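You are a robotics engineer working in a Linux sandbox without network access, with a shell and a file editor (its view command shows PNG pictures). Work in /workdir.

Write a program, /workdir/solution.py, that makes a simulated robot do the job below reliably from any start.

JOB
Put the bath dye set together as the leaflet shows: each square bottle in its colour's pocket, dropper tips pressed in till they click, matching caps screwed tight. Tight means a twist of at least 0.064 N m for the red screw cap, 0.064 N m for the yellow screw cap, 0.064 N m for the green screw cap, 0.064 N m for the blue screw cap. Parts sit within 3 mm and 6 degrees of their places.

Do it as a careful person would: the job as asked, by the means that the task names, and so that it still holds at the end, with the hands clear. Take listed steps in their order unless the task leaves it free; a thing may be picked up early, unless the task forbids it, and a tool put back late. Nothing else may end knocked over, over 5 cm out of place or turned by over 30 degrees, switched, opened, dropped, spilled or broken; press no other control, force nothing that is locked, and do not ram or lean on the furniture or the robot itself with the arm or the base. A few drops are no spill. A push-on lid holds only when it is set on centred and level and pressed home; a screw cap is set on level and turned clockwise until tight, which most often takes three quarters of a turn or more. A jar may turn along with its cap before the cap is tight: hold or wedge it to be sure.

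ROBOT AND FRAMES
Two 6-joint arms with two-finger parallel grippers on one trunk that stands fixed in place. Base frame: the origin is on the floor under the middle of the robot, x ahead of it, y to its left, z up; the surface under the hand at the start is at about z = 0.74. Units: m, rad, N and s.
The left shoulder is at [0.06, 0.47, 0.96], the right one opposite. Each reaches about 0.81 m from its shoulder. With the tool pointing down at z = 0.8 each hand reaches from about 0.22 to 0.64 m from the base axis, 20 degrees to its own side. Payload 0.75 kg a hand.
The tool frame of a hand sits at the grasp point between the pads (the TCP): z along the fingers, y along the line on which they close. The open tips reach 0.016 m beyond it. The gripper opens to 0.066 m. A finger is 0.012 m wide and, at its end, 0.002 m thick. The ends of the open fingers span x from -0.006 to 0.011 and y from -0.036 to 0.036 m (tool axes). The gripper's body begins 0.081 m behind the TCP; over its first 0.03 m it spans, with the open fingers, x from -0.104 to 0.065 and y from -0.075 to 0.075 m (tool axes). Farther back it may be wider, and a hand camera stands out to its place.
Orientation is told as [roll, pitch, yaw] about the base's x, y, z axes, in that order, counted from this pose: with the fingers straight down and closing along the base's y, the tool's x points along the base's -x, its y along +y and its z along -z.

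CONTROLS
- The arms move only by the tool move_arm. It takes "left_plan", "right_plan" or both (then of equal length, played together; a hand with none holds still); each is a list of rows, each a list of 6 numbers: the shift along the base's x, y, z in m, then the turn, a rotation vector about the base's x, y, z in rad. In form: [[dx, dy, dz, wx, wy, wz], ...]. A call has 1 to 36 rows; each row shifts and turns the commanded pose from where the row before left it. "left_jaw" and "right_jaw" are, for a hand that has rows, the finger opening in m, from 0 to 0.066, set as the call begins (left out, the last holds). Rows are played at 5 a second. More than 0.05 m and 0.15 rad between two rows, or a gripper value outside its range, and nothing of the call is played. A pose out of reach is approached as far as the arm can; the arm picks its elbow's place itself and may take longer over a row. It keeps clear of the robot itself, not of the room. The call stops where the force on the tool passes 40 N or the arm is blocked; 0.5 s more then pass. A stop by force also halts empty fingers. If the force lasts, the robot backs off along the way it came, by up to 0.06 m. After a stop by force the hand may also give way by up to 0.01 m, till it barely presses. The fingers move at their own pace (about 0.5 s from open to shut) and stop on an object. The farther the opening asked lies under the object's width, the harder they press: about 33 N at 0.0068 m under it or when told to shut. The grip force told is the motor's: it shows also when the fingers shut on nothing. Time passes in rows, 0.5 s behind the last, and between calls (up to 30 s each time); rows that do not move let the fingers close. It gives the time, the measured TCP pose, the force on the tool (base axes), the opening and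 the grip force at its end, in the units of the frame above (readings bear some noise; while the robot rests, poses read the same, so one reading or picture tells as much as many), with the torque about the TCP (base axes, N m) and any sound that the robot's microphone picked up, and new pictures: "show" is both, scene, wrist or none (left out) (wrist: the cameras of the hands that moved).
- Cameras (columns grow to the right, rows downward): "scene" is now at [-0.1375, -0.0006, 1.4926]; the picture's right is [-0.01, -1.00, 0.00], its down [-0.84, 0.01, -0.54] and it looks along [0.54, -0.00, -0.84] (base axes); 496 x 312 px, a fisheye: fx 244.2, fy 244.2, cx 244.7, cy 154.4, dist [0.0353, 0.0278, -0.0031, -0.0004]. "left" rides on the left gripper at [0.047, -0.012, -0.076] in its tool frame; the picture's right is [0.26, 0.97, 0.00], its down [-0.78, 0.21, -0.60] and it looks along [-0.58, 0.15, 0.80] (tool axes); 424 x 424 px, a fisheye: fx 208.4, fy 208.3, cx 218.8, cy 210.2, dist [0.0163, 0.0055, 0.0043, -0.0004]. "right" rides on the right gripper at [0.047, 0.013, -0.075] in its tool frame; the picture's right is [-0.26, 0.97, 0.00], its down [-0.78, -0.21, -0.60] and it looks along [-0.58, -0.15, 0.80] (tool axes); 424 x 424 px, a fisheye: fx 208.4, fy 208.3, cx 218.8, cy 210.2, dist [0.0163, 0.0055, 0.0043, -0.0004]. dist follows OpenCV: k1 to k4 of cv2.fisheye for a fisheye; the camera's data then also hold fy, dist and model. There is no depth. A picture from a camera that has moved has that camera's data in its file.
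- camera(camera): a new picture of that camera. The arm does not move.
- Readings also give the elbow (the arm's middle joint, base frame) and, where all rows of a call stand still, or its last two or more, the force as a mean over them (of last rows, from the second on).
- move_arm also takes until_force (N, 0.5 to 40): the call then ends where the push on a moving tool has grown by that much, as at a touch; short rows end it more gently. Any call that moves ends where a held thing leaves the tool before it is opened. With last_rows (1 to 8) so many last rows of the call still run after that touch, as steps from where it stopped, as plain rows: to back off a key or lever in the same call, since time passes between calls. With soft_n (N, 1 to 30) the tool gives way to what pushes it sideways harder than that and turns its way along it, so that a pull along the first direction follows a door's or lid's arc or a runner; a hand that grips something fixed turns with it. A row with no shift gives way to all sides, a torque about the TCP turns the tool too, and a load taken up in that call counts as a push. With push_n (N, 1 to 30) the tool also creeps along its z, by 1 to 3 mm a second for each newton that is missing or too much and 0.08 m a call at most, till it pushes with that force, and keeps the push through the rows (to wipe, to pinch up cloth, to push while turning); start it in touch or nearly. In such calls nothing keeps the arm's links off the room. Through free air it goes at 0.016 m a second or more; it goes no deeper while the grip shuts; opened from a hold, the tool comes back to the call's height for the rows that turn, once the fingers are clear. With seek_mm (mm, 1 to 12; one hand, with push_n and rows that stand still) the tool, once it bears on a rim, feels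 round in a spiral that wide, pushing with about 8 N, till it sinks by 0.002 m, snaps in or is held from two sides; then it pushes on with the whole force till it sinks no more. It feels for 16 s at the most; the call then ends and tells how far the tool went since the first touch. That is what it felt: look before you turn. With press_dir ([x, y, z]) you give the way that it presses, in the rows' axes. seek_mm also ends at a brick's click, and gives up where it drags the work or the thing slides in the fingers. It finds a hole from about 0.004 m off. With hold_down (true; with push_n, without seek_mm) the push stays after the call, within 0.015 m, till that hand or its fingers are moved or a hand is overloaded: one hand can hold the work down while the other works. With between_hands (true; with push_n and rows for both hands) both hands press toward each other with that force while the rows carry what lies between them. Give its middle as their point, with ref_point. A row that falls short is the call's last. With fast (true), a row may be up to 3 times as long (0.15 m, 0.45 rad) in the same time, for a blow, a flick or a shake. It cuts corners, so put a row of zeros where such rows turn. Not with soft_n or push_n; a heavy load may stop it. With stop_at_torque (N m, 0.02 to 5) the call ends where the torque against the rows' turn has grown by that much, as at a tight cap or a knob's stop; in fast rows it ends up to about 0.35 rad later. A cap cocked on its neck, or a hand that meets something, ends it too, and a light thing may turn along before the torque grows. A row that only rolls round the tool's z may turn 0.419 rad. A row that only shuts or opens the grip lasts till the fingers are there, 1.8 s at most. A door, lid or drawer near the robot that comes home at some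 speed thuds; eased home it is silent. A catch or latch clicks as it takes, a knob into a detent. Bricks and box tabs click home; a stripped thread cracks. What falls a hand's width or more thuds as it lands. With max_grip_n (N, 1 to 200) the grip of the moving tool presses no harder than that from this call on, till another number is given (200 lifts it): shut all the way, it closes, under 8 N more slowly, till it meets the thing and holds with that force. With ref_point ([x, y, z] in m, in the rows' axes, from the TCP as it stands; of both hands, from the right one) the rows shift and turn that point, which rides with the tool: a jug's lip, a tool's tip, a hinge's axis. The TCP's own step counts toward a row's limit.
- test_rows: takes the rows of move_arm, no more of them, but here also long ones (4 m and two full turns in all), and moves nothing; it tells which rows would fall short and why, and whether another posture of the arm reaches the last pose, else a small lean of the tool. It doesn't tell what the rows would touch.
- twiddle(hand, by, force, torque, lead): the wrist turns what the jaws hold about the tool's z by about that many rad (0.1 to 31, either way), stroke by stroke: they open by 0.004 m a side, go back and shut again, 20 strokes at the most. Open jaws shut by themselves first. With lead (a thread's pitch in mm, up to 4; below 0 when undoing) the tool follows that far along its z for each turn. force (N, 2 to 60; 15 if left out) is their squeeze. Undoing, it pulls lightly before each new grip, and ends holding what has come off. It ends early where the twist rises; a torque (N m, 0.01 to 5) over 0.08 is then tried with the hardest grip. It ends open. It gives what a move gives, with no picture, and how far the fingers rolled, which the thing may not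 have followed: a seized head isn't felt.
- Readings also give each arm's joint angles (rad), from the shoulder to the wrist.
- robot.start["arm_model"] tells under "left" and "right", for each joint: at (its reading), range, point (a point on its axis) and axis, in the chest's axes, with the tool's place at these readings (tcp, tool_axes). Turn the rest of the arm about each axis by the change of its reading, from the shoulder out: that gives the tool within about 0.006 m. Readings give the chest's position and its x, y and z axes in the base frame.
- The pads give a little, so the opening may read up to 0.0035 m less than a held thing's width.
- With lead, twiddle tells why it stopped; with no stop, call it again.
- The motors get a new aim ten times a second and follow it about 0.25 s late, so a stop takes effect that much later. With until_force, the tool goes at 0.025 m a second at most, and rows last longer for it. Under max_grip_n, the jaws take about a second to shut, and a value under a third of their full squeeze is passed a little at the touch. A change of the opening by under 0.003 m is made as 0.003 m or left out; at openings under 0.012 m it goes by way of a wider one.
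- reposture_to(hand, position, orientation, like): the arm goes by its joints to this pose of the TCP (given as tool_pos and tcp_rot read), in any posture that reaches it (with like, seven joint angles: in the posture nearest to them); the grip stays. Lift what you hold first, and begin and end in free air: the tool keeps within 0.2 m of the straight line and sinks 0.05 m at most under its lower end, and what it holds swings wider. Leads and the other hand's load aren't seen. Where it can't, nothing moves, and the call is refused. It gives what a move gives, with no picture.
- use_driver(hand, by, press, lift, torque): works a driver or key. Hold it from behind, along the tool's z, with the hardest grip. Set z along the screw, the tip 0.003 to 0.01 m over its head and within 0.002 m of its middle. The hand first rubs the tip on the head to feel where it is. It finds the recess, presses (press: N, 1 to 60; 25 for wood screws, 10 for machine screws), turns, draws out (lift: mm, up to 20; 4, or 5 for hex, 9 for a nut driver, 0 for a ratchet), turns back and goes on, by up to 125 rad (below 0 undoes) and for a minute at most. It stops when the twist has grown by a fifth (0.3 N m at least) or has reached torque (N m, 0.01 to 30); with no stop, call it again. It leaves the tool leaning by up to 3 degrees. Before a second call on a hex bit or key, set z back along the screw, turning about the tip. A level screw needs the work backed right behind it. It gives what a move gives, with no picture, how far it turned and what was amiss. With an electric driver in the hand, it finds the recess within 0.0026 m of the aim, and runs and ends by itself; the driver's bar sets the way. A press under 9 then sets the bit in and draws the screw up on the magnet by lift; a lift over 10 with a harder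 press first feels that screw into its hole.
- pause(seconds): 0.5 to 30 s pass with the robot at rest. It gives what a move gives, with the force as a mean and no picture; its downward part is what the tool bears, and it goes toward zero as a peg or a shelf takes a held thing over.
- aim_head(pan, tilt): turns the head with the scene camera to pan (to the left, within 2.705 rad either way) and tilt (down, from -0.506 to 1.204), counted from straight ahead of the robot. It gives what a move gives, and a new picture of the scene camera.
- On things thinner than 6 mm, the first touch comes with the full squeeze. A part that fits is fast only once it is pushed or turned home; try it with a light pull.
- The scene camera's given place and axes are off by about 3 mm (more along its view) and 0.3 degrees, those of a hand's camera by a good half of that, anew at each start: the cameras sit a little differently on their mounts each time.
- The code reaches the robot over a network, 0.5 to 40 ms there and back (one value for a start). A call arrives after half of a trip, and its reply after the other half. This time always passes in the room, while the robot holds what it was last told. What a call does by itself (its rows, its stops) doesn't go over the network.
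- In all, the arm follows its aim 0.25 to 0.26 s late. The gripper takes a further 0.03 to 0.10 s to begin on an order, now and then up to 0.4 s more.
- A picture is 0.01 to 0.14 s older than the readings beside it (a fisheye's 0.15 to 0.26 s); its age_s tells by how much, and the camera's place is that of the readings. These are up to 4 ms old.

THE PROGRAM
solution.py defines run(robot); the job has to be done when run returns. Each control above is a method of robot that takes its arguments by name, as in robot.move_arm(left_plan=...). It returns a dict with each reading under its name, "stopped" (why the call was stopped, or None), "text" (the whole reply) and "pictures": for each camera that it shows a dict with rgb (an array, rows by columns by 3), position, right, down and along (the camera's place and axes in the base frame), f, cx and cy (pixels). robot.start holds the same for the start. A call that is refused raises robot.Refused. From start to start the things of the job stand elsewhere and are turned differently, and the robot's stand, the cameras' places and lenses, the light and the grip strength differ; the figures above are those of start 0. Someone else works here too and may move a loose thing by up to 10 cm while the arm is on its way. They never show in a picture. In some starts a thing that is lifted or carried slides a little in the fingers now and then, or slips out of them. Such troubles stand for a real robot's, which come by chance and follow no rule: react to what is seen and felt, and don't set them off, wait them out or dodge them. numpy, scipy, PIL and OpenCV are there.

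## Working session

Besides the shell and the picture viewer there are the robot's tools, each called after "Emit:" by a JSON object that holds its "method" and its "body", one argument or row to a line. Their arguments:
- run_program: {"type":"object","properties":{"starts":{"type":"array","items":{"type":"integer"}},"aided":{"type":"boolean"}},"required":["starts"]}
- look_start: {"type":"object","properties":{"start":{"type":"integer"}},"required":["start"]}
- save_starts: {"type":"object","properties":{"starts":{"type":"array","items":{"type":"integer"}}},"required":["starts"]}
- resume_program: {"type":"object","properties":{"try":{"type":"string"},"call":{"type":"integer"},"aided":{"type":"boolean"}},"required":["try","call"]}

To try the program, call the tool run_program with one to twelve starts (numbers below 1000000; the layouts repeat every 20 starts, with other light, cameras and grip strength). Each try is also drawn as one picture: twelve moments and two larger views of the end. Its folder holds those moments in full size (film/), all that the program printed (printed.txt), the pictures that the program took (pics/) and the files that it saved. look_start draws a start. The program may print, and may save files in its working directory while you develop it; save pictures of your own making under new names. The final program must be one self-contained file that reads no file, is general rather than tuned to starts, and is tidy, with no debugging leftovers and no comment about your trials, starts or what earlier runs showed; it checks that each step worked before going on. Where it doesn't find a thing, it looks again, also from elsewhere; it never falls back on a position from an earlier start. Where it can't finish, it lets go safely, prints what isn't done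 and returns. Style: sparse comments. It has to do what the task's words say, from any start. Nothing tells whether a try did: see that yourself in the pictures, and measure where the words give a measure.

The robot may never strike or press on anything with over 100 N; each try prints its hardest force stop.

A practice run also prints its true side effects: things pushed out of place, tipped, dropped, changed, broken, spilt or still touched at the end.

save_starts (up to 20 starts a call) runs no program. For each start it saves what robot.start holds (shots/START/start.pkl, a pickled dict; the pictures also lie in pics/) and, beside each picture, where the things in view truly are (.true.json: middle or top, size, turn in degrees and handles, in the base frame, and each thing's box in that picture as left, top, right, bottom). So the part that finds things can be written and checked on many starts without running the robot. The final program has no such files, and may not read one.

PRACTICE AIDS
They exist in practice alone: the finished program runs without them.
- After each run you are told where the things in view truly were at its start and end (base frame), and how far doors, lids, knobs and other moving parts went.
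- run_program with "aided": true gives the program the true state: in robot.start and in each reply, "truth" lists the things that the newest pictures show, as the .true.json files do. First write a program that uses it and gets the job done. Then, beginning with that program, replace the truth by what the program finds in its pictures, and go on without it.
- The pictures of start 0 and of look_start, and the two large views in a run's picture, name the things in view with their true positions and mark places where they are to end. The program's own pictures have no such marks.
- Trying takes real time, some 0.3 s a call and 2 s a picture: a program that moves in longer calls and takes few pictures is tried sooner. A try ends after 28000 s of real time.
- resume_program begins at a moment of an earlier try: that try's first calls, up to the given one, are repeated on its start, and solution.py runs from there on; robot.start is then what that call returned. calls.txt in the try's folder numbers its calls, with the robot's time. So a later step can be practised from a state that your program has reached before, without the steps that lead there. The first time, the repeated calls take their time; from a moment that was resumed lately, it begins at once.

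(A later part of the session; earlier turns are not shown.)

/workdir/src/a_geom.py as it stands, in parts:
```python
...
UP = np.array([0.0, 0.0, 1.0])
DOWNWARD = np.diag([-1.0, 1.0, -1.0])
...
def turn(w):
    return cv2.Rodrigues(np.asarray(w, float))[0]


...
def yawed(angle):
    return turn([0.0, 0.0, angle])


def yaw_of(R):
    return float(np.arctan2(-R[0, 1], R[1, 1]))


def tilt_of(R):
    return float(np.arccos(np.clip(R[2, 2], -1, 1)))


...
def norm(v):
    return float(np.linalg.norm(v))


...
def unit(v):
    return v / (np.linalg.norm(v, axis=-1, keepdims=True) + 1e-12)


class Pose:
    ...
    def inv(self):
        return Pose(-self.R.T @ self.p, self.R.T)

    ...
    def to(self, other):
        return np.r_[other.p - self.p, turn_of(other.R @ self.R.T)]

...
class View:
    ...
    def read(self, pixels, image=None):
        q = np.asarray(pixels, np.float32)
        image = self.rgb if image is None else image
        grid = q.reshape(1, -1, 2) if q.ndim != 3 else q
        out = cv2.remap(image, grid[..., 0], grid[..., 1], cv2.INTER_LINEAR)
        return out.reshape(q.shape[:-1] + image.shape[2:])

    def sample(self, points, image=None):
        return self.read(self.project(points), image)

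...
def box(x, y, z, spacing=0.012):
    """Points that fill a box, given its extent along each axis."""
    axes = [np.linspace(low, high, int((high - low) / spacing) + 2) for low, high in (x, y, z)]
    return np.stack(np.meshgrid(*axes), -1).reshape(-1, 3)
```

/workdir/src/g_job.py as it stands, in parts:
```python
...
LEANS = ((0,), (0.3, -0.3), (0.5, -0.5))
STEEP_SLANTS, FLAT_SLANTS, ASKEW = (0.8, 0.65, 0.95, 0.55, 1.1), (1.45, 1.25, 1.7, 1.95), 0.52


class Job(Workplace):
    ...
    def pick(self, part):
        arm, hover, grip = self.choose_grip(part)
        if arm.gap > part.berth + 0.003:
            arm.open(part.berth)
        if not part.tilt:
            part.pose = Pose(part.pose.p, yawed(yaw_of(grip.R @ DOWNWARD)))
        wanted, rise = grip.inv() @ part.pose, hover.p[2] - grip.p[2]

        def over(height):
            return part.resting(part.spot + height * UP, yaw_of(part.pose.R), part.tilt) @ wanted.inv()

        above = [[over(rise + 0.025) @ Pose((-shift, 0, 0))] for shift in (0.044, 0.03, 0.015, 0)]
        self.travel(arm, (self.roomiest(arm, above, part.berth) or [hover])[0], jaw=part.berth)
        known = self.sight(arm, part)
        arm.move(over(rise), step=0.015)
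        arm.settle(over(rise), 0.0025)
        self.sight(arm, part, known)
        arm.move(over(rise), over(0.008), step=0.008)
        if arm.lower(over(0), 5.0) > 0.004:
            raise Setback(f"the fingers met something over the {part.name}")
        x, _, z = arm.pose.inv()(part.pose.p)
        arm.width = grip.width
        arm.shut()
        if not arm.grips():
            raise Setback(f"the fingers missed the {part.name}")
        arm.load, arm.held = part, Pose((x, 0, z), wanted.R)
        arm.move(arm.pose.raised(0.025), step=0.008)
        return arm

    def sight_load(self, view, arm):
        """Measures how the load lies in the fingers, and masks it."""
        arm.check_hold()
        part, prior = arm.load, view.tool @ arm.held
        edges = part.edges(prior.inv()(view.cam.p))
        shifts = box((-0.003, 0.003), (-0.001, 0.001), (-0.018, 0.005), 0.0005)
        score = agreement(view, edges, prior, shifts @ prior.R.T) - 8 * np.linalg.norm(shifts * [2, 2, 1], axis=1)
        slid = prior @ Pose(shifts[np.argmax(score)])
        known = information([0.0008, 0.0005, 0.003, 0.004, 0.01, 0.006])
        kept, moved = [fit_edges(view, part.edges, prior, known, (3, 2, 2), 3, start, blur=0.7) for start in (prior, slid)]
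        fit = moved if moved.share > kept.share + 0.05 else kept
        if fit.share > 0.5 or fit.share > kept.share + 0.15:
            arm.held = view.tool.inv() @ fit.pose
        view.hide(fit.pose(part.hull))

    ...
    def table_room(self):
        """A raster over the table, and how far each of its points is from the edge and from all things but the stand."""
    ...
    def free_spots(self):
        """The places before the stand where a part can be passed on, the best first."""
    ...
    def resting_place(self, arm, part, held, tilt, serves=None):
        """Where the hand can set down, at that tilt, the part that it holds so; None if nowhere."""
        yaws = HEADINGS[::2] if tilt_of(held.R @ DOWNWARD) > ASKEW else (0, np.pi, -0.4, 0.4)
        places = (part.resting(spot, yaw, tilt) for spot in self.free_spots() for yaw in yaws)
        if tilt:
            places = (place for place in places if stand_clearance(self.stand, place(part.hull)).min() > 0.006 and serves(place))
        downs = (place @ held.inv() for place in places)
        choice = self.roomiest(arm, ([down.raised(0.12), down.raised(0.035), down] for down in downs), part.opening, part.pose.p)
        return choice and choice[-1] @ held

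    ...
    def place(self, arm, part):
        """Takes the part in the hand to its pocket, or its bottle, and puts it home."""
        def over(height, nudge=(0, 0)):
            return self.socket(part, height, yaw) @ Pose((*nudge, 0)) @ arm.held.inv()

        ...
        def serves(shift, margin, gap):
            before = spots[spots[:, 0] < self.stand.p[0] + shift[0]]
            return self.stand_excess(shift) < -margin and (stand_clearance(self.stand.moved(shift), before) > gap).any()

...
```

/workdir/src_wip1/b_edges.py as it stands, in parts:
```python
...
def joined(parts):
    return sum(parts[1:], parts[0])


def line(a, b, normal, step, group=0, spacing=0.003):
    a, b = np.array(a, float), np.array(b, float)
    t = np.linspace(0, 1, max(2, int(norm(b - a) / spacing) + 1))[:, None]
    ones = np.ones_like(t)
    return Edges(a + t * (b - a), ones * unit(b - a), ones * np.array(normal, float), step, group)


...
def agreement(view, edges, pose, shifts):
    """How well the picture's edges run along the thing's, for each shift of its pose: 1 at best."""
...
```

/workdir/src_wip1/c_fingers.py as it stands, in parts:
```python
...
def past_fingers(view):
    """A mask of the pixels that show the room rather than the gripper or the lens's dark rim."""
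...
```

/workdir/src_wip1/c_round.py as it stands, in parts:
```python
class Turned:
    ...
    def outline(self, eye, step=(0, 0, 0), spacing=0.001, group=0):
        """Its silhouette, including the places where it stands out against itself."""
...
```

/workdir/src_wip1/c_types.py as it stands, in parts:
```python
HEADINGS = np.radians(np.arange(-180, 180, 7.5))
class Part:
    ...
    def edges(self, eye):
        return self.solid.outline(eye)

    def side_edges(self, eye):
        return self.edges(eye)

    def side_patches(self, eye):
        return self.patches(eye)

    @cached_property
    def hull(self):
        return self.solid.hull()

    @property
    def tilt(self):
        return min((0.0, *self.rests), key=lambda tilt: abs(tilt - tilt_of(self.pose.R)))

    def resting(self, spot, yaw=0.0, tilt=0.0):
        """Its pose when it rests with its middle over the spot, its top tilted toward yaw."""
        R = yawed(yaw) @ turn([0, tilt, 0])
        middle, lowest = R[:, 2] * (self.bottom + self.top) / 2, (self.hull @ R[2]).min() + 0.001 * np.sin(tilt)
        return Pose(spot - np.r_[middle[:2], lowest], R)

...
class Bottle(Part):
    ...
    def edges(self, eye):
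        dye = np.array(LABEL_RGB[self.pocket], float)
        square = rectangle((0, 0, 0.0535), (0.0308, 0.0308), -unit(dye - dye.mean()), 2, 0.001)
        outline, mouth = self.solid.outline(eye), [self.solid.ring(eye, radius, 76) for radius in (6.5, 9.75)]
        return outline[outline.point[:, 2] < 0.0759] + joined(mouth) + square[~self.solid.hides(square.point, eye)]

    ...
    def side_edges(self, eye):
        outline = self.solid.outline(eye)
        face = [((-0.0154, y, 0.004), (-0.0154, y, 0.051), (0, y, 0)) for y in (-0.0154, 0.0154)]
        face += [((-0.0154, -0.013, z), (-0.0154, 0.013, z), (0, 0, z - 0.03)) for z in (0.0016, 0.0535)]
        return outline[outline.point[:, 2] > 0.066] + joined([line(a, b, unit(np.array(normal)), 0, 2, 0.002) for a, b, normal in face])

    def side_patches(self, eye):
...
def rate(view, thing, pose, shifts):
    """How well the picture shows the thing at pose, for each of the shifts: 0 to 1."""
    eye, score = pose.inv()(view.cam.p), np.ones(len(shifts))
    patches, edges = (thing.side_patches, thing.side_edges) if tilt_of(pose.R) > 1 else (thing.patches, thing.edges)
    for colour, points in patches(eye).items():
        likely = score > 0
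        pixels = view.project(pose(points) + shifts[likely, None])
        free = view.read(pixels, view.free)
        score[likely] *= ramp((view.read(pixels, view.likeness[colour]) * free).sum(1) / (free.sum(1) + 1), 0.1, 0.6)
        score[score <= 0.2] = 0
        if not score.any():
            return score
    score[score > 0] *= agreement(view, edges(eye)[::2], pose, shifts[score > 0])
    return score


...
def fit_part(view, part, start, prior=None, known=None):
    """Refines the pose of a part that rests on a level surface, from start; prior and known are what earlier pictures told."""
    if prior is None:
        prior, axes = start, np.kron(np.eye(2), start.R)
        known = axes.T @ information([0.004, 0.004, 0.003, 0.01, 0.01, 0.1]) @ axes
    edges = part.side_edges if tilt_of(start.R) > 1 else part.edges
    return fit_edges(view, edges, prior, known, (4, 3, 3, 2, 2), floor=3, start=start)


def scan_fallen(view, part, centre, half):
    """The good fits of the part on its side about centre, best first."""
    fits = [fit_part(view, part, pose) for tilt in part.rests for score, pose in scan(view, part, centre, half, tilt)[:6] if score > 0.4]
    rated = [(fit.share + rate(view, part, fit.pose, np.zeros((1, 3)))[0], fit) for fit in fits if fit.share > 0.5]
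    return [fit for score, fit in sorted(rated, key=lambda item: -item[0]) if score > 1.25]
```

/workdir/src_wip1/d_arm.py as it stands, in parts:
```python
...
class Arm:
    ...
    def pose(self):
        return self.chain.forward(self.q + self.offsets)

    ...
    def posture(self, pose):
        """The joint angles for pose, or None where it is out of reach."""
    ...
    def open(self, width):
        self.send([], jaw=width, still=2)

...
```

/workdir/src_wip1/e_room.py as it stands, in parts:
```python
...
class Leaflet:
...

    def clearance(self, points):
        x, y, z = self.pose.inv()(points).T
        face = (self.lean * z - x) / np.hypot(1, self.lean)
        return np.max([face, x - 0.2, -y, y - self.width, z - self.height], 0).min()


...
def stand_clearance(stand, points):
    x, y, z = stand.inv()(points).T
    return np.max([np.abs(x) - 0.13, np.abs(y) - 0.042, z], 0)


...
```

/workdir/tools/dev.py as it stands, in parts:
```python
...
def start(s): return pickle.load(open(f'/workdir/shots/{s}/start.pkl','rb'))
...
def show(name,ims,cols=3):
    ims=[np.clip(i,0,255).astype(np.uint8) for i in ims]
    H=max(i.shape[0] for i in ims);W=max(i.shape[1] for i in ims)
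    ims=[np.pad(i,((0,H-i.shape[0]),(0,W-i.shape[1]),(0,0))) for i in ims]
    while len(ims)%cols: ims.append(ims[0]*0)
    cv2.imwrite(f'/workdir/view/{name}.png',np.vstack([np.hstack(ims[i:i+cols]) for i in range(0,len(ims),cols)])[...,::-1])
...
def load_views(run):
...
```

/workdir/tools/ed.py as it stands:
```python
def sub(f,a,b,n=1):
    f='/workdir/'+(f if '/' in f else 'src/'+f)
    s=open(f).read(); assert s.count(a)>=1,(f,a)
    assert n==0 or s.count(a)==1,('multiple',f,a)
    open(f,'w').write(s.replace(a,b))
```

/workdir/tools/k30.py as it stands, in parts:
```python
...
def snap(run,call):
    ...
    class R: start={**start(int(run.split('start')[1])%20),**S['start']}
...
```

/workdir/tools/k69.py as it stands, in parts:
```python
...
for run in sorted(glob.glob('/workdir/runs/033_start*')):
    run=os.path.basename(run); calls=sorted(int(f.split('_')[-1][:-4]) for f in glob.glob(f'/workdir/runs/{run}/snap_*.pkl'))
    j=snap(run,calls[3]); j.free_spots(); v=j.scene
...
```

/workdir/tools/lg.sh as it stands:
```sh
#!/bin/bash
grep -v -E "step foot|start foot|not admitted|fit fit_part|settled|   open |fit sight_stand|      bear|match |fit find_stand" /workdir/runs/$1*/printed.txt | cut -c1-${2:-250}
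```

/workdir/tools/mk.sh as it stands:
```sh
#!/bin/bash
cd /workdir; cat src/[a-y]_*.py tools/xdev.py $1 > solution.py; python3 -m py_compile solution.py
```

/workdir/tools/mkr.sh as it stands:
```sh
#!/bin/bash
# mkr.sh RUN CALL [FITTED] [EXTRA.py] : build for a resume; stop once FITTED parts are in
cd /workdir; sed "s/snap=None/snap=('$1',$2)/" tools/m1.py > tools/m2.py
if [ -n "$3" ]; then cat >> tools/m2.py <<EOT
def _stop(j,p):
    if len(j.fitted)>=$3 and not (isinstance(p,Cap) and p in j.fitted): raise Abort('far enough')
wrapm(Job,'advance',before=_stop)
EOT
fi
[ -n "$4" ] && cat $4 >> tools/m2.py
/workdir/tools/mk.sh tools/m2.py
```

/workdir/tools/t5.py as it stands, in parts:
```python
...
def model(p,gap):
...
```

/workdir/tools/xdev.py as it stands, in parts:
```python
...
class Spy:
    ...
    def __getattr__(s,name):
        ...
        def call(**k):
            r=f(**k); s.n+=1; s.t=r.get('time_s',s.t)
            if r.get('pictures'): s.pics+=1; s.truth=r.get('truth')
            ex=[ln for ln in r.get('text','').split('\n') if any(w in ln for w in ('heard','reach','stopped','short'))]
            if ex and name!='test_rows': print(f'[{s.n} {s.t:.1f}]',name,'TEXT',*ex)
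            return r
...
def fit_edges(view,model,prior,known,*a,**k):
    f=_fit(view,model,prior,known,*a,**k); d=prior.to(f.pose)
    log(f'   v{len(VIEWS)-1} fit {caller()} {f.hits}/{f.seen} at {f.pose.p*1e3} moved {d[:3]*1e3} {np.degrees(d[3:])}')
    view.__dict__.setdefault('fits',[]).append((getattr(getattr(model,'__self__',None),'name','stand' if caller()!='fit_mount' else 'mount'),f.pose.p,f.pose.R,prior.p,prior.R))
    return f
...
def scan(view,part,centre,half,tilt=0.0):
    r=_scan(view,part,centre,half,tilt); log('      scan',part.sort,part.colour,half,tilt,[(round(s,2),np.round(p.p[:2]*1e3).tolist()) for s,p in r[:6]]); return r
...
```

View /workdir/view/f.png

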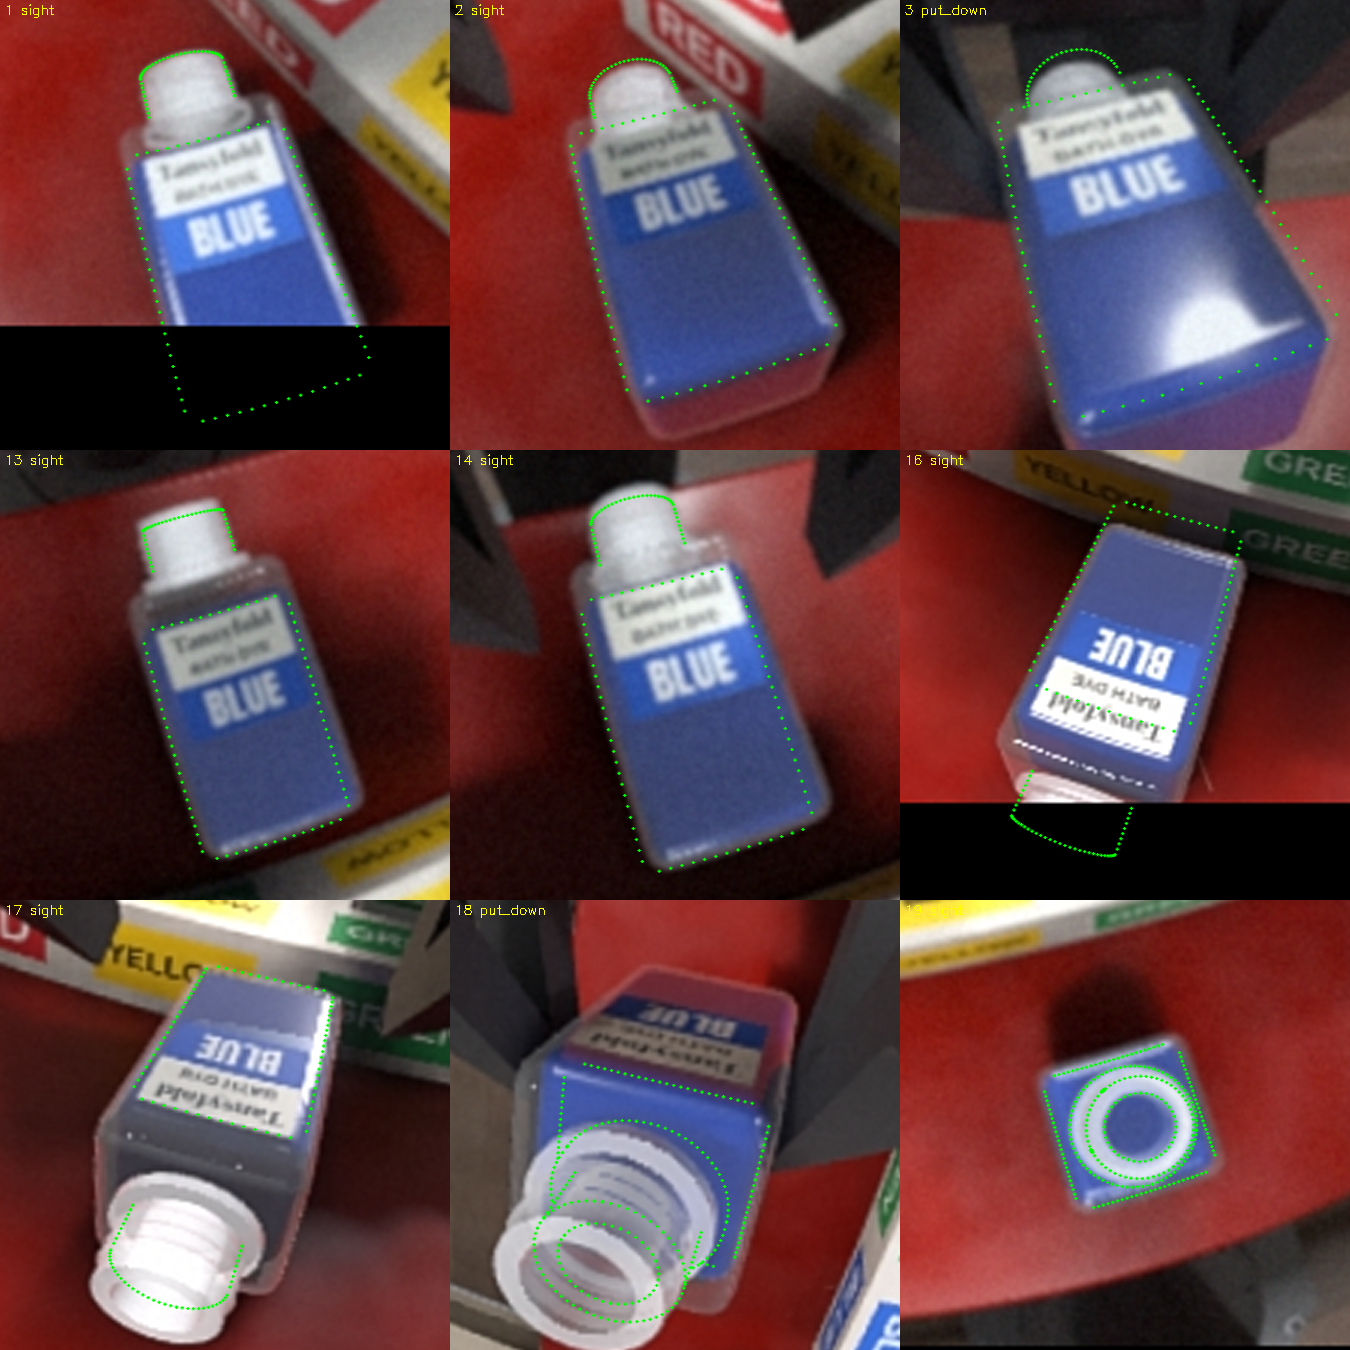

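```bash
cd /workdir; cat > /tmp/e2.py <<'EOF'
exec(open('tools/ed.py').read())
sub('c_types.py','''    @cached_property
    def hull(self):
        return self.solid.hull()

    @property
    def tilt(self):''','''    def looks(self, pose):
        """Its coloured patches and its edges at that pose, each as a function of the eye."""
        return (self.side_patches, self.side_edges) if tilt_of(pose.R) > 1 else (self.patches, self.edges)

    @cached_property
    def hull(self):
        return self.solid.hull()

    @property
    def middle(self):
        return (self.bottom + self.top) / 2 * UP

    @property
    def tilt(self):''')
sub('c_types.py','''        middle, lowest = R[:, 2] * (self.bottom + self.top) / 2, (self.hull @ R[2]).min() + 0.001 * np.sin(tilt)
        return Pose(spot - np.r_[middle[:2], lowest], R)''','''        lowest = (self.hull @ R[2]).min() + 0.001 * np.sin(tilt)
        return Pose(spot - np.r_[R[:2] @ self.middle, lowest], R)''')
sub('c_types.py','''        face = [((-0.0154, y, 0.004), (-0.0154, y, 0.051), (0, y, 0)) for y in (-0.0154, 0.0154)]
        face += [((-0.0154, -0.013, z), (-0.0154, 0.013, z), (0, 0, z - 0.03)) for z in (0.0016, 0.0535)]
        return outline[outline.point[:, 2] > 0.066] + joined([line(a, b, unit(np.array(normal)), 0, 2, 0.002) for a, b, normal in face])
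''','''        dye = [((x, y, 0.004), (x, y, 0.051), (x, y, 0)) for x, y in itertools.product((-0.0154, 0.0154), repeat=2)
               if (eye[0] / x > 1) != (eye[1] / y > 1)]
        dye += [((-0.0154, -0.013, z), (-0.0154, 0.013, z), (0, 0, z - 0.03)) for z in (0.0016, 0.0535)]
        return outline[outline.point[:, 2] > 0.066] + joined([line(a, b, unit(np.array(out)), 0, 2, 0.002) for a, b, out in dye])
''')
sub('c_types.py','''    patches, edges = (thing.side_patches, thing.side_edges) if tilt_of(pose.R) > 1 else (thing.patches, thing.edges)
''','''    patches, edges = thing.looks(pose)
''')
sub('c_types.py','''    edges = part.side_edges if tilt_of(start.R) > 1 else part.edges
    return fit_edges(view, edges, prior,''','''    return fit_edges(view, part.looks(start)[1], prior,''')
sub('e_room.py','''    def clearance(self, points):
        x, y, z = self.pose.inv()(points).T
        face''','''    def looks(self, _):
        return self.patches, self.edges

    def clearance(self, points):
        x, y, z = self.pose.inv()(points).T
        face''')
sub('g_job.py','''        above = [[over(rise + 0.025) @ Pose((-shift, 0, 0))] for shift in (0.044, 0.03, 0.015, 0)]
''','''        high = over(rise + 0.025)
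        above = [[high @ Pose((high.inv()(part.pose(part.middle))[0] - x, 0, 0))] for x in (0.047, 0.033, 0.018, 0.003)]
''')
sub('g_job.py','''        edges = part.edges(prior.inv()(view.cam.p))
        shifts = box((-0.003, 0.003), (-0.001, 0.001), (-0.018, 0.005), 0.0005)
        score = agreement(view, edges, prior,''','''        model = part.looks(prior)[1]
        shifts = box((-0.003, 0.003), (-0.001, 0.001), (-0.018, 0.005), 0.0005)
        score = agreement(view, model(prior.inv()(view.cam.p)), prior,''')
sub('g_job.py','''fit_edges(view, part.edges, prior, known, (3, 2, 2), 3, start, blur=0.7)''','''fit_edges(view, model, prior, known, (3, 2, 2), 3, start, blur=0.7)''')
sub('g_job.py','''        yaws = HEADINGS[::2] if tilt_of(held.R @ DOWNWARD) > ASKEW else (0, np.pi, -0.4, 0.4)
        places = (part.resting(spot, yaw, tilt) for spot in self.free_spots() for yaw in yaws)
''','''        spots, sets = self.free_spots(), CROSSWISE if tilt_of(held.R @ DOWNWARD) > ASKEW else [(0, np.pi, -0.4, 0.4)]
        places = (part.resting(spot, yaw, tilt) for yaws in sets for spot in spots for yaw in yaws)
''')
sub('g_job.py','''ASKEW = (0.8, 0.65, 0.95, 0.55, 1.1), (1.45, 1.25, 1.7, 1.95), 0.52
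''','''ASKEW = (0.8, 0.65, 0.95, 0.55, 1.1), (1.45, 1.25, 1.7, 1.95), 0.52
CROSSWISE = [(np.pi / 2 + off, -np.pi / 2 - off) for off in np.radians([0, 15, -15, 30, -30, 45, -45, 60, -60, 75, -75, 90])]
''')
sub('g_job.py','''            places = (place for place in places if stand_clearance(self.stand, place(part.hull)).min() > 0.006 and serves(place))
''','''            places = (place for place in places if norm(place.to(part.pose)[3:]) > 0.2 and
                      stand_clearance(self.stand, place(part.hull)).min() > 0.006 and serves(place))
''')
sub('tools/xdev.py',"""            if ex and name!='test_rows':""","""            if name=='test_rows' and 'body' not in r['text'] and 'short' in r['text']: print(f'[{s.n}] test_rows says',r['text'][:300].replace('\\n',' | '))
            if ex and name!='test_rows':""")
EOF
python3 /tmp/e2.py; python3 tools/k70.py; cat > tools/k72.py <<'EOF'
exec(open('/workdir/tools/k30.py').read())
V,_=load_views('039'); part=Bottle('blue')
for i in (0,1,2,4,5,7,8,10,11,13,14,15,16,17):
    v=V[i]; v.free=past_fingers(v); f=[x for x in v.fits if 'bottle' in x[0]][0]; part.pose=Pose(f[1],f[2])
    s=scan(v,part,part.spot,0.018,1.57); ft=fit_part(v,part,s[0][1]); T=[t for t in v.truth if 'blue stock' in t['name']]
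    print(i,round(s[0][0],2),ft.hits,ft.seen,ft.pose(part.middle)*1e3,round(np.degrees(yaw_of(ft.pose.R)),1),T and (T[0]['centre'],T[0]['yaw']-90))
EOF
python3 tools/k72.py
```

```text
033_start112 dropper tip of the red bottle (array([293.76,   4.62, 751.88]), np.float64(161.05151150864623), 1.89) spots 4 [0.39 0.05 0.77]
  righting [4, 2] pick left p [277.61  10.16 759.22] z [ 0.18 -0.06 -0.98] x [ 0.93 -0.32  0.19] q [ 1.21  0.74  1.5  -0.23  0.76 -2.16] 34.1s
  put [314.     2.22 748.47] -90 62 left p [314.    -4.2  765.91] z [ 0.   -0.58 -0.81] x [ 0.    0.81 -0.58] q [ 0.98  0.7   1.72  1.02  0.37 -1.55] 44.6s
  righting [4, 2] pick right p [314.   -14.51 763.46] z [ 0.    0.42 -0.91] x [-0.    0.91  0.42] q [0.95 0.68 1.66 0.59 0.52 2.1 ] 78.8s
  put [315.61   2.01 748.47] -105 62 right p [311.28 -14.15 763.46] z [ 0.11  0.4  -0.91] x [0.24 0.88 0.42] q [1.   0.66 1.71 0.4  0.4  2.55] 81.5s
  righting [4, 2] pick right p [311.28 -14.15 763.46] z [ 0.11  0.4  -0.91] x [0.24 0.88 0.42] q [1.   0.66 1.71 0.4  0.4  2.55] 115.6s
  put [315.61 -32.01 748.47] 105 62 right p [311.28 -15.85 763.46] z [ 0.11 -0.4  -0.91] x [ 0.24 -0.88  0.42] q [ 1.14  1.12  0.75 -0.19  1.63 -0.65] 118.7s
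  righting [4, 2] pick left p [311.28 -15.85 763.46] z [ 0.11 -0.4  -0.91] x [ 0.24 -0.88  0.42] q [1.08 0.72 1.59 0.23 0.4  2.67] 144.5s
  put [314.  -26.  748.5] -90 0 left p [314.   -20.65 770.32] z [ 0.   -0.61 -0.8 ] x [ 0.    0.8  -0.61] q [ 0.99  0.72  1.67  1.04  0.37 -1.54] 146.5s
ok4
033_start115 blue bottle (array([296.13,  21.41, 761.55]), np.float64(68.39897755384128), 1.57) spots 7 [0.38 0.   0.77]
  righting [9, 9] pick right p [312.87  63.65 780.14] z [ 0.14  0.35 -0.93] x [-0.34 -0.86 -0.37] q [ 1.14  0.83  1.29  0.01  0.64 -0.1 ] 15.8s
  put [284. -18. 757.] 90 90 right p [284.    27.44 775.58] z [-0.    0.37 -0.93] x [-0.   -0.93 -0.37] q [ 1.1   0.73  1.5   0.28  0.59 -0.72] 23.7s
  righting [9, 9] pick left p [284.    31.04 775.15] z [-0.   -0.58 -0.81] x [ 0.    0.81 -0.58] q [ 0.94  0.57  1.93  1.34  0.38 -1.83] 41.3s
  put [284.   0. 740.] -90 0 left p [284.    18.11 789.05] z [ 0.   -0.81 -0.58] x [ 0.   -0.58  0.81] q [0.89 0.62 2.03 2.17 0.64 0.47] 49.4s
ok2
0 0.85 89 124 [310.12  54.72 763.05] 68.9 ([0.302, 0.057, 0.757], 69.0)
1 0.89 65 97 [302.43  56.68 762.82] 67.8 ([0.302, 0.057, 0.757], 69.0)
2 0.77 86 114 [299.89  52.67 764.63] 68.4 ([0.302, 0.057, 0.757], 69.0)
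4 0.87 59 123 [283.17   3.01 759.25] -165.1 ([0.282, 0.002, 0.757], -164.0)
5 0.86 67 123 [285.09   2.88 756.91] -165.3 ([0.282, 0.002, 0.757], -164.0)
7 0.84 70 124 [283.31   3.19 759.54] 179.7 ([0.282, 0.0, 0.757], -181.0)
8 0.79 58 123 [285.18   2.53 756.81] -179.1 ([0.282, 0.0, 0.757], -181.0)
10 0.82 68 123 [284.19   0.64 759.01] -179.9 ([0.283, 0.0, 0.757], -178.0)
11 0.78 48 123 [286.99   0.33 759.99] -179.1 ([0.283, 0.0, 0.757], -178.0)
13 0.74 67 123 [282.71   0.92 759.08] -179.2 ([0.282, 0.0, 0.757], -178.0)
14 0.72 59 123 [283.54   0.27 754.06] -179.0 ([0.282, 0.0, 0.757], -178.0)
15 0.9 83 124 [291.06   0.2  759.59] -179.5 ([0.282, 0.0, 0.757], -178.0)
16 0.48 50 82 [296.29   1.74 757.64] -178.2 ([0.282, 0.0, 0.757], -178.0)
17 0.76 69 126 [288.23   0.04 755.85] -179.0 ([0.282, 0.0, 0.757], -178.0)
```

```bash
cd /workdir; python3 - <<'EOF'
exec(open('tools/ed.py').read())
sub('c_types.py',"for fit in fits if fit.share > 0.5]","for fit in fits if fit.share > 0.4]")
EOF
tools/mkr.sh 033_start112 310 5
```

```text
(no output)
```

Emit:
{"method": "resume_program", "body": {
  "try": "033_start112",
  "call": 310,
  "aided": true
}}

```text
start 112: the program ran to its end; ended at 1464 s after 988 calls; force stops 0; side effects: none; picture: runs/040_start112/film.png
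truly, at the start (base frame, m): dye stand middle [0.477, 0.076, 0.757], turned -89.0 degrees; red stock bottle middle [0.376, 0.343, 0.782], turned -78.0 degrees; yellow stock bottle middle [0.354, 0.473, 0.782], turned -86.0 degrees; green stock bottle middle [0.386, 0.278, 0.782], turned -77.0 degrees; blue stock bottle middle [0.365, 0.408, 0.782], turned -83.0 degrees; dropper tip middle [0.42, -0.131, 0.764], turned -91.0 degrees; red screw cap middle [0.356, -0.184, 0.764], turned -91.0 degrees; dropper tip middle [0.419, -0.187, 0.764], turned -91.0 degrees; yellow screw cap middle [0.355, -0.304, 0.764], turned -91.0 degrees; dropper tip middle [0.418, -0.243, 0.764], turned -91.0 degrees; green screw cap middle [0.357, -0.124, 0.764], turned -91.0 degrees; dropper tip middle [0.418, -0.299, 0.764], turned -91.0 degrees; blue screw cap middle [0.355, -0.244, 0.764], turned -91.0 degrees; cap tray middle [0.384, -0.214, 0.748], turned -91.0 degrees; measuring jug middle [0.615, -0.125, 0.812], turned -90.0 degrees; bottle tray middle [0.37, 0.375, 0.745], turned -81.0 degrees
truly, at the end (base frame, m): dye stand middle [0.389, 0.055, 0.757], turned -88.0 degrees; red stock bottle middle [0.394, 0.148, 0.788], turned 1.0 degrees; yellow stock bottle middle [0.396, 0.086, 0.788], turned -89.0 degrees; green stock bottle middle [0.398, 0.025, 0.788], turned 1.0 degrees; blue stock bottle middle [0.399, -0.038, 0.788], turned -178.0 degrees; dropper tip middle [0.42, -0.13, 0.764], turned -90.0 degrees; red screw cap middle [0.357, -0.184, 0.764], turned -90.0 degrees; yellow screw cap middle [0.356, -0.304, 0.764], turned -90.0 degrees; green screw cap middle [0.357, -0.124, 0.764], turned -90.0 degrees; dropper tip middle [0.316, -0.024, 0.747], turned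 139.0 degrees; blue screw cap middle [0.356, -0.244, 0.764], turned -90.0 degrees; bottle tray middle [0.37, 0.375, 0.745], turned -81.0 degrees; cap tray middle [0.384, -0.214, 0.748], turned -90.0 degrees; dye set leaflet middle [0.565, 0.43, 0.873], turned -90.0 degrees
he tool turned by [-0.506, 0.017, -0.157] rad about the base axes)
[1277 1395.4]    resting place 1.08 None
[1277 1395.4]    resting place 1.89 None
[1277 1395.4]    resting place 1.08 None
[1279 1395.4]    resting place 1.89 ('[318.73 -21.27 749.59] yaw -135.0 tilt 108', array([ 1.05,  0.72,  1.54, -0.02,  0.72,  0.33]))
[1283 1445.5]    v32 fit sight_load 33/48 at [317.52 -21.19 783.83] moved [-0.05 -0.02 -0.01] [-0.01  0.01 -0.  ]
[1283 1445.5]    v32 fit sight_load 32/48 at [317.43 -21.31 783.81] moved [-0.13 -0.14 -0.03] [ 0.   -0.   -0.01]
[1283 1445.5]       held [-7.43  0.02 11.06] [ 135.21    0.   -118.82] | [([0.312, -0.025, 0.78], 107)]
[1284 1446.9]       start foot err [-1.01 -0.86 21.95] sag [ 1.52 27.93  1.69  4.44  9.8  -0.6 ] play [ 2.65 21.37  7.97  1.28  3.22  1.68]
[1285 1447.6]       step foot err [ 0.08 -0.72 19.38] [-0.16 -0.22  0.14] F [-3.1, -3.1, 2.5] q-aim [ 0.64  8.91  3.18  5.44 10.81 -5.35]
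[1286 1448.3]       step foot err [ 0.72 -0.55 16.75] [-0.08 -0.32 -0.36] F [-2.2, -6.0, 2.0] q-aim [ 1.02  8.54  2.4  -3.88 15.65  8.74]
[1287 1449.1]       step foot err [ 1.21  0.42 14.01] [ 0.12 -0.35 -0.31] F [-2.0, -4.6, 2.8] q-aim [ 0.46  9.4   0.44 -0.68 11.22  8.66]
[1288 1449.8]       step foot err [ 0.57  1.58 12.16] [ 0.38 -0.38  0.25] F [-0.4, -1.2, 1.8] q-aim [ 0.94  7.31  2.01  1.75  4.06 -1.44]
[1289 1450.5]       step foot err [ 0.9   1.54 10.77] [ 0.4  -0.37 -0.02] F [0.4, -0.2, 1.9] q-aim [ 0.74  5.24  1.14  5.53  1.49 -1.59]
[1290 1451.5]       step foot err [ 0.82  1.36 10.3 ] [ 0.29 -0.49 -0.05] F [-1.2, -1.6, 6.3] q-aim [ 1.92  0.83  1.34 -1.97  3.07  6.9 ]
[1291 1452.2]       step foot err [ 0.92  1.46 10.2 ] [ 0.29 -0.49 -0.05] F [-3.4, -5.4, 8.4] q-aim [ 1.84 -4.04  0.62  2.81  4.42  2.47]
[1291 1452.2]    lowered left 10.2 right p [312.96 -26.48 761.07] err [ 0.85  1.44 10.03] [ 0.29 -0.49 -0.05] F [-3.4, -5.4, 8.4] Mz 0.0 gap 11.5 g 30.9
[1293 1454.5]    open right p [313.43 -26.14 761.39] F [0.3, -0.2, -0.4] Mz 0.01 gap 26.4 g 0.1
[1294 1456.0]    put down [319.67 -19.78 749.59] yaw -135.0 tilt 108
Stopped: the dropper tip of the red bottle could not be fitted.
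[1296 1458.3]    open right p [314.95 -25.43 802.93] F [-1.2, -1.5, -0.3] Mz -0.01 gap 38.4 g 0.1
Not done: dropper tip of the red bottle, dropper tip of the yellow bottle, dropper tip of the green bottle, dropper tip of the blue bottle, red cap, yellow cap, green cap, blue cap.
[1298 1464.3] max rss MB 124 cpu 677.170942812
[1298 1464.3] END pictures 33
```

```bash
cd /workdir; tools/lg.sh 040 230 | grep -v "  scan" | head -80
```

```text
[310 0.0] SNAP dropper tip of the red bottle
[313 399.5]    noted [('dropper tip of the red', [295.0, 5.0], 1.89), ('dropper tip of the yel', [421.0, -247.0], 0.0), ('dropper tip of the gre', [422.0, -131.0], 0.0), ('dropper tip of the blu', [424.0, -186.0], 0.0), ('red cap'
[320 416.6] == pick left dropper tip of the red bottle [295.48   4.57 752.87] yaw 161.3 tilt 108 grip [285.63   7.9  761.51] z [ 0.18 -0.06 -0.98] x [-0.93  0.31 -0.19] q [ 1.19  0.75  1.47 -0.22  0.78  0.97] righting [4, 2]
[326 467.7]       in tool [40.11 -1.48 63.52] dropper tip [0.419, -0.242, 0.764] y-90 t0; dropper tip [0.285, 0.006, 0.748] y70 t108
[330 471.4]       in tool [-1.47  0.28 42.55] 
[335 476.3]    lowered left -0.9 left p [283.23   7.51 758.95] err [-0.5  -0.45 -0.95] [-0.43 -0.37  0.08] F [-0.9, 0.5, 1.0] Mz 0.01 gap 25.9 g 0.1
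[336 477.8]    shut left p [284.18   6.95 758.92] F [-0.2, -0.3, 1.2] Mz 0.02 gap 11.5 g 31.1
[337 479.4] == put_down left dropper tip of the red bottle [293.59   4.71 751.24] yaw 161.8 tilt 108
[337 479.4]    resting place 0.0 None
[339] test_rows says right hand would fall short: row 10, 11 (row 10: the arm would meet the other arm; short by 0.024 m and 0.052 rad; another posture of the arm reaches the last pose)
[345] test_rows says right hand would fall short: row 9, 10, 11 (row 9: the arm would meet the other arm; short by 0.011 m and 0.052 rad; another posture of the arm reaches the last pose)
[360] test_rows says right hand would fall short: row 12, 13, 14 (row 12: the arm would meet the other arm; short by 0.031 m and 0.314 rad; no clear posture reaches the last pose from here; it does with the tool turned by [0.175, 
[370] test_rows says right hand would fall short: row 12, 13, 14 (row 12: the arm would meet the other arm; short by 0.009 m and 0.105 rad; another posture of the arm reaches the last pose)
[389] test_rows says right hand would fall short: row 10, 11, 12 (row 10: the arm would meet the other arm; short by 0.022 m and 0.227 rad; no clear posture reaches the last pose from here; it does with the tool turned by [0.07, 0
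[429 479.4]    resting place 1.08 None
[429 479.4]    resting place 1.89 None
[429 479.4]    resting place 1.08 None
[431 479.4]    resting place 1.89 ('[318.73   0.73 749.59] yaw -135.0 tilt 108', array([ 1.17,  0.96,  1.06, -0.22,  1.17,  2.  ]))
[435 519.9]    v3 fit sight_load 22/42 at [318.25   1.9  784.81] moved [-0.16 -0.17  0.22] [ 0.01 -0.02  0.02]
[435 519.9]    v3 fit sight_load 24/42 at [318.29   1.92 784.81] moved [-0.12 -0.15  0.22] [ 0.02 -0.03  0.02]
[435 519.9]       held [-8.8  -0.01  9.41] [-135.25    0.02  118.75] | [([0.311, -0.004, 0.783], 108)]
[443 526.5]    lowered left 8.3 left p [310.98  -6.73 757.45] err [-0.38 -0.11  8.28] [ 0.46  0.31 -0.21] F [-3.4, 4.4, 9.2] Mz 0.02 gap 11.5 g 31.2
[446 530.4]    put down [318.34   0.66 749.59] yaw -135.0 tilt 108
[446 530.4] SNAP dropper tip of the red bottle
[451 534.9] == pick left dropper tip of the red bottle [318.34   0.66 749.59] yaw -135.0 tilt 108 grip [306.28 -11.4  756.96] z [ 0.13  0.13 -0.98] x [0.69 0.69 0.19] q [ 1.19  0.97  1.04 -0.22  1.18 -1.13] righting [4, 2]
[456 570.3]       in tool [54.27 -0.76 60.05] dropper tip [0.42, -0.13, 0.764] y-90 t0; dropper tip [0.42, -0.186, 0.764] y-90 t0; dropper tip [0.419, -0.242, 0.764] y-90 t0; dropper tip [0.311, -0.004, 0.747] y132 t108
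[460 574.2]       in tool [ 9.31  0.9  40.42] 
[467 580.5]    lowered left -1.7 left p [306.49  -9.96 756.03] err [-0.24  0.65 -1.71] [ 0.04 -0.18  0.15] F [-1.3, 3.5, 3.7] Mz 0.01 gap 26.4 g 0.0
[468 582.0]    shut left p [306.59  -9.95 756.02] F [1.7, -3.2, 6.0] Mz 0.05 gap 11.5 g 31.1
[469 583.5] == put_down left dropper tip of the red bottle [318.52   1.73 750.36] yaw -133.7 tilt 108
[469 583.5]    resting place 0.0 None
[471] test_rows says right hand would fall short: row 8, 9, 10, 11 (row 8: the arm would meet the other arm; short by 0.02 m and 0.087 rad; no clear posture reaches the last pose from here; it does with the tool turned by [0.244, 
[473] test_rows says right hand would fall short: row 9, 10, 11 (row 9: the arm would meet the other arm; short by 0.047 m and 0.227 rad; no clear posture reaches the last pose from here; it does with the tool turned by [0.227, 0.
[477] test_rows says right hand would fall short: row 8, 9, 10, 11 (row 8: the arm would meet the other arm; short by 0.031 m and 0.14 rad; no clear posture reaches the last pose from here; it does with the tool turned by [0.157, 
[479] test_rows says right hand would fall short: row 9, 10, 11 (row 9: the arm would meet the other arm; short by 0.009 m and 0.052 rad; another posture of the arm reaches the last pose)
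[492] test_rows says right hand would fall short: row 10, 11, 12, 13, 14 (row 10: the arm would meet the other arm; short by 0.017 m and 0.157 rad; no clear posture reaches the last pose from here; it does with the tool turned by 
[502] test_rows says right hand would fall short: row 10, 11, 12, 13, 14 (row 10: the arm would meet the other arm; short by 0.009 m and 0.105 rad; no clear posture reaches the last pose from here; it does with the tool turned by 
[521] test_rows says right hand would fall short: row 8, 9, 10, 11, 12 (row 8: the arm would meet the other arm; short by 0.007 m and 0.052 rad; no clear posture reaches the last pose from here; it does with the tool turned by [0.
[561 583.5]    resting place 1.08 None
[561 583.5]    resting place 1.89 None
[561 583.5]    resting place 1.08 None
[564 583.5]    resting place 1.89 ('[317.35 -20.2  749.59] yaw -120.0 tilt 108', array([ 1.19,  1.13,  0.73, -0.18,  1.37, -0.9 ]))
[568 622.6]    v6 fit sight_load 56/77 at [313.47 -18.88 782.25] moved [0.07 0.2  0.27] [-0.05  0.01  0.03]
[568 622.6]    v6 fit sight_load 54/77 at [313.37 -18.81 782.24] moved [-0.04  0.26  0.26] [-0.02  0.01  0.01]
[568 622.6]       held [15.61 -0.04  8.54] [ 0.02 97.35 -0.03] | [([0.307, -0.026, 0.78], 108)]
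[577 629.8]    lowered left 8.6 left p [309.25 -34.56 755.65] err [0.35 0.34 8.64] [-0.04  0.14  0.03] F [-6.5, 13.4, 8.7] Mz -0.01 gap 11.5 g 31.0
[580 633.5]    put down [317.67 -19.86 749.59] yaw -120.0 tilt 108
[580 633.5] SNAP dropper tip of the red bottle
[584 638.4] == pick left dropper tip of the red bottle [317.67 -19.86 749.59] yaw -120.0 tilt 108 grip [309.14 -34.64 756.96] z [ 0.09  0.16 -0.98] x [0.49 0.85 0.19] q [ 1.19  1.12  0.73 -0.18  1.38 -0.9 ] righting [6, 2]
[589 672.1]       in tool [ 9.24 -0.37 64.26] dropper tip [0.42, -0.13, 0.764] y-90 t0; dropper tip [0.419, -0.242, 0.764] y-90 t0; dropper tip [0.315, -0.029, 0.747] y160 t108
[592 674.5]       in tool [10.14  1.13 39.76] 
[596 678.6]    lowered left -0.9 left p [313.31 -37.3  757.29] err [-0.23 -0.2  -0.93] [-0.56 -0.38 -0.08] F [-2.9, 7.8, 1.7] Mz -0.02 gap 26.4 g 0.1
[597 680.2]    shut left p [312.81 -37.31 756.51] F [-2.2, 6.1, 1.2] Mz 0.01 gap 11.5 g 30.9
[598 681.7] == put_down left dropper tip of the red bottle [320.6  -21.57 750.85] yaw -114.4 tilt 108
[598 681.7]    resting place 0.0 None
[602] test_rows says right hand would fall short: row 8, 9, 10, 11 (row 8: the arm would meet the other arm; short by 0.042 m and 0.209 rad; no clear posture reaches the last pose from here; it does with the tool turned by [0.227,
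[608] test_rows says right hand would fall short: row 8, 9, 10, 11 (row 8: the arm would meet the other arm; short by 0.009 m and 0.052 rad; no clear posture reaches the last pose from here; it does with the tool turned by [0.227,
[626] test_rows says right hand would fall short: row 9, 10, 11, 12, 13, 14 (row 9: the arm would meet the other arm; short by 0.008 m and 0.07 rad; no clear posture reaches the last pose from here; it does with the tool turned by
[686 681.7]    resting place 1.08 ('[313.61 -39.99 748.47] yaw -105.0 tilt 62', array([ 0.99,  0.83,  1.44,  0.82,  0.6 , -1.52]))
[690 705.8]    v9 fit sight_load 62/79 at [314.75 -37.77 785.15] moved [-0.15 -0.09  0.33] [ 0.01 -0.01 -0.01]
[690 705.8]    v9 fit sight_load 66/79 at [314.76 -37.76 785.14] moved [-0.14 -0.08  0.32] [ 0.02 -0.02 -0.02]
[690 705.8]       held [15.59 -0.11  9.31] [-0.02 97.43  0.02] | [([0.31, -0.046, 0.789], 61)]
[697 711.6]    lowered left 7.6 left p [311.06 -47.18 764.65] err [-0.78 -0.13  7.55] [-0.1  -0.59 -0.17] F [-2.8, 4.9, 5.8] Mz -0.12 gap 11.5 g 31.3
[700 715.4]    put down [313.02 -40.16 748.47] yaw -105.0 tilt 62
[700 715.4] SNAP dropper tip of the red bottle
[701 720.2] == pick left dropper tip of the red bottle [313.02 -40.16 748.47] yaw -105.0 tilt 62 grip [310.14 -50.9  766.22] z [-0.04 -0.16 -0.99] x [ 0.26  0.95 -0.17] q [ 1.11  0.95  1.05  0.11  1.   -0.82] righting [6, 1]
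[705 756.7]       in tool [51.68 -0.8  67.6 ] dropper tip [0.42, -0.13, 0.764] y-90 t0; dropper tip [0.419, -0.242, 0.764] y-90 t0; dropper tip [0.308, -0.048, 0.752] y158 t61
[708 760.4]       in tool [18.4   0.26 45.78] 
[712 764.4]    lowered left -0.4 left p [309.61 -50.3  766.32] err [-0.6   1.14 -0.39] [0.05 0.24 0.24] F [-3.7, 7.3, 0.8] Mz 0.01 gap 26.4 g 0.0
[713 766.0]    shut left p [310.24 -50.98 766.19] F [-1.5, 2.5, 1.4] Mz 0.02 gap 11.5 g 31.2
[714 767.5] == put_down left dropper tip of the red bottle [313.22 -40.73 748.95] yaw -105.7 tilt 62
[714 767.5]    resting place 0.0 None
[738 767.5]    resting place 1.08 ('[309.6  -30.4  748.47] yaw 45.0 tilt 62', array([ 1.17,  1.01,  0.92, -0.19,  1.25,  1.98]))
[742 785.4]    v12 fit sight_load 82/92 at [307.69 -28.45 781.81] moved [-0.35 -0.33 -0.3 ] [-0.1   0.08  0.02]
[742 785.4]    v12 fit sight_load 83/92 at [307.71 -28.5  781.8 ] moved [-0.33 -0.37 -0.31] [-0.11  0.09  0.01]
[742 785.4]       held [13.5   0.02 15.61] [ 0.02 71.75 -0.01] | [([0.31, -0.024, 0.785], 61)]
[749 791.5]    lowered left 8.9 left p [317.77 -23.82 767.07] err [ 0.63 -0.92  8.91] [ 0.32  0.11 -0.23] F [-5.6, 12.7, 7.9] Mz -0.06 gap 11.5 g 31.3
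[752 795.4]    put down [310.17 -31.19 748.47] yaw 45.0 tilt 62
[752 795.4] SNAP dropper tip of the red bottle
[757 799.8] == pick left dropper tip of the red bottle [310.17 -31.19 748.47] yaw 45.0 tilt 62 grip [316.55 -24.81 766.35] z [ 0.26  0.26 -0.93] x [-0.66 -0.66 -0.36] q [ 1.23  1.12  0.75 -0.36  1.42  2.06] righting [4, 1]
```

```bash
cd /workdir; cat > tools/k73.py <<'EOF'
exec(open('/workdir/tools/k30.py').read())
j=snap('033_start112',310); arm=j.arms[0]; print(arm.chain.limits.T, np.degrees(arm.offsets))
for d in (0.25,0.3,0.35,0.4,0.45,0.5,0.55):
    row=[]
    out=np.array([np.cos(-0.8),np.sin(-0.8),0]); p=arm.chain.shoulder*[1,1,0]+out*d+0.77*UP
    for az in range(0,181,30):
        dirn=yawed(np.radians(az))@out; best=0;qq=None
        for lean in range(5,80,5):
            R=turn(np.radians(lean)*np.cross(dirn,UP))@yawed(np.arctan2(dirn[1],dirn[0]))@DOWNWARD
            ok=[arm.posture(Pose(p+h*UP,R)) for h in (0,0.12)]
            if any(o is None for o in ok): break
            best=lean;qq=ok[0]
        row.append(f'{best:2d}({qq[3]:5.2f},{qq[4]:4.2f})' if qq is not None else ' - ')
    print(d,*row)
EOF
python3 tools/k73.py; cat > tools/k74.py <<'EOF'
exec(open('/workdir/tools/k30.py').read())
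ims=[];seen=set()
for run in sorted(glob.glob('/workdir/runs/03[23]_start*'))[::-1]:
    run=os.path.basename(run); lay=int(run.split('start')[1])%20
    if lay in seen: continue
    seen.add(lay); calls=sorted(int(f.split('_')[-1][:-4]) for f in glob.glob(f'/workdir/runs/{run}/snap_*.pkl'))
    j=snap(run,calls[2]); grid,room=j.table_room(); room=np.minimum(room,stand_clearance(j.stand,grid.reshape(-1,3)).reshape(room.shape)-0.006)
    rgb=j.scene.sample(grid)
    for a,c in zip(j.arms,((0,255,0),(0,200,255))):
        d=np.linalg.norm((grid-a.chain.shoulder)[...,:2],axis=2)
        m=(d<0.47)&(room>0.02); rgb[m]=rgb[m]*0.5+np.array(c)*0.5
        m=(d<0.47)&(room>0.03); rgb[m]=np.array(c)
    im=np.clip(rgb,0,255).astype(np.uint8)
    im=np.ascontiguousarray(im.transpose(1,0,2)[::-1,::-1]); cv2.putText(im,run,(4,14),0,0.45,(255,255,0),1); ims.append(im)
show('f',ims,4)
EOF
python3 tools/k74.py
```

```text
[[-3.05 -1.82  0.03 -3.05 -1.83 -3.05]
 [ 3.05  1.22  3.11  3.05  2.2   3.05]] [-1.31  0.05 -0.46  1.56  1.79  0.41]
0.25  -   5(-0.16,0.31) 45(-1.40,0.77) 70(-0.91,1.31) 75(-0.60,1.60) 55(-0.29,1.45)  - 
0.3  5(-0.03,0.38) 10(-0.32,0.31) 55(-1.43,0.95) 75(-0.98,1.45) 75(-0.66,1.70) 75(-0.36,1.92)  - 
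0.35 10(-0.03,0.35) 15(-0.48,0.31) 70(-1.49,1.20) 75(-1.04,1.50) 75(-0.72,1.80) 65(-0.36,1.90)  - 
0.4 15(-0.03,0.32) 20(-0.64,0.32) 75(-1.55,1.28) 75(-1.08,1.54) 70(-0.74,1.84) 55(-0.35,1.89)  - 
0.45 15(-0.03,0.42) 65(-2.25,0.96) 75(-1.57,1.27) 75(-1.12,1.59) 55(-0.66,1.73) 40(-0.29,1.75)  - 
0.5 20(-0.03,0.40) 75(-2.29,1.10) 75(-1.57,1.25) 65(-1.05,1.52) 40(-0.54,1.65) 25(-0.21,1.59)  - 
0.55 25(-0.03,0.38) 75(-2.27,1.00) 75(-1.56,1.23) 45(-0.79,1.40) 20(-0.31,1.49) 10(-0.11,1.41)  - 
```

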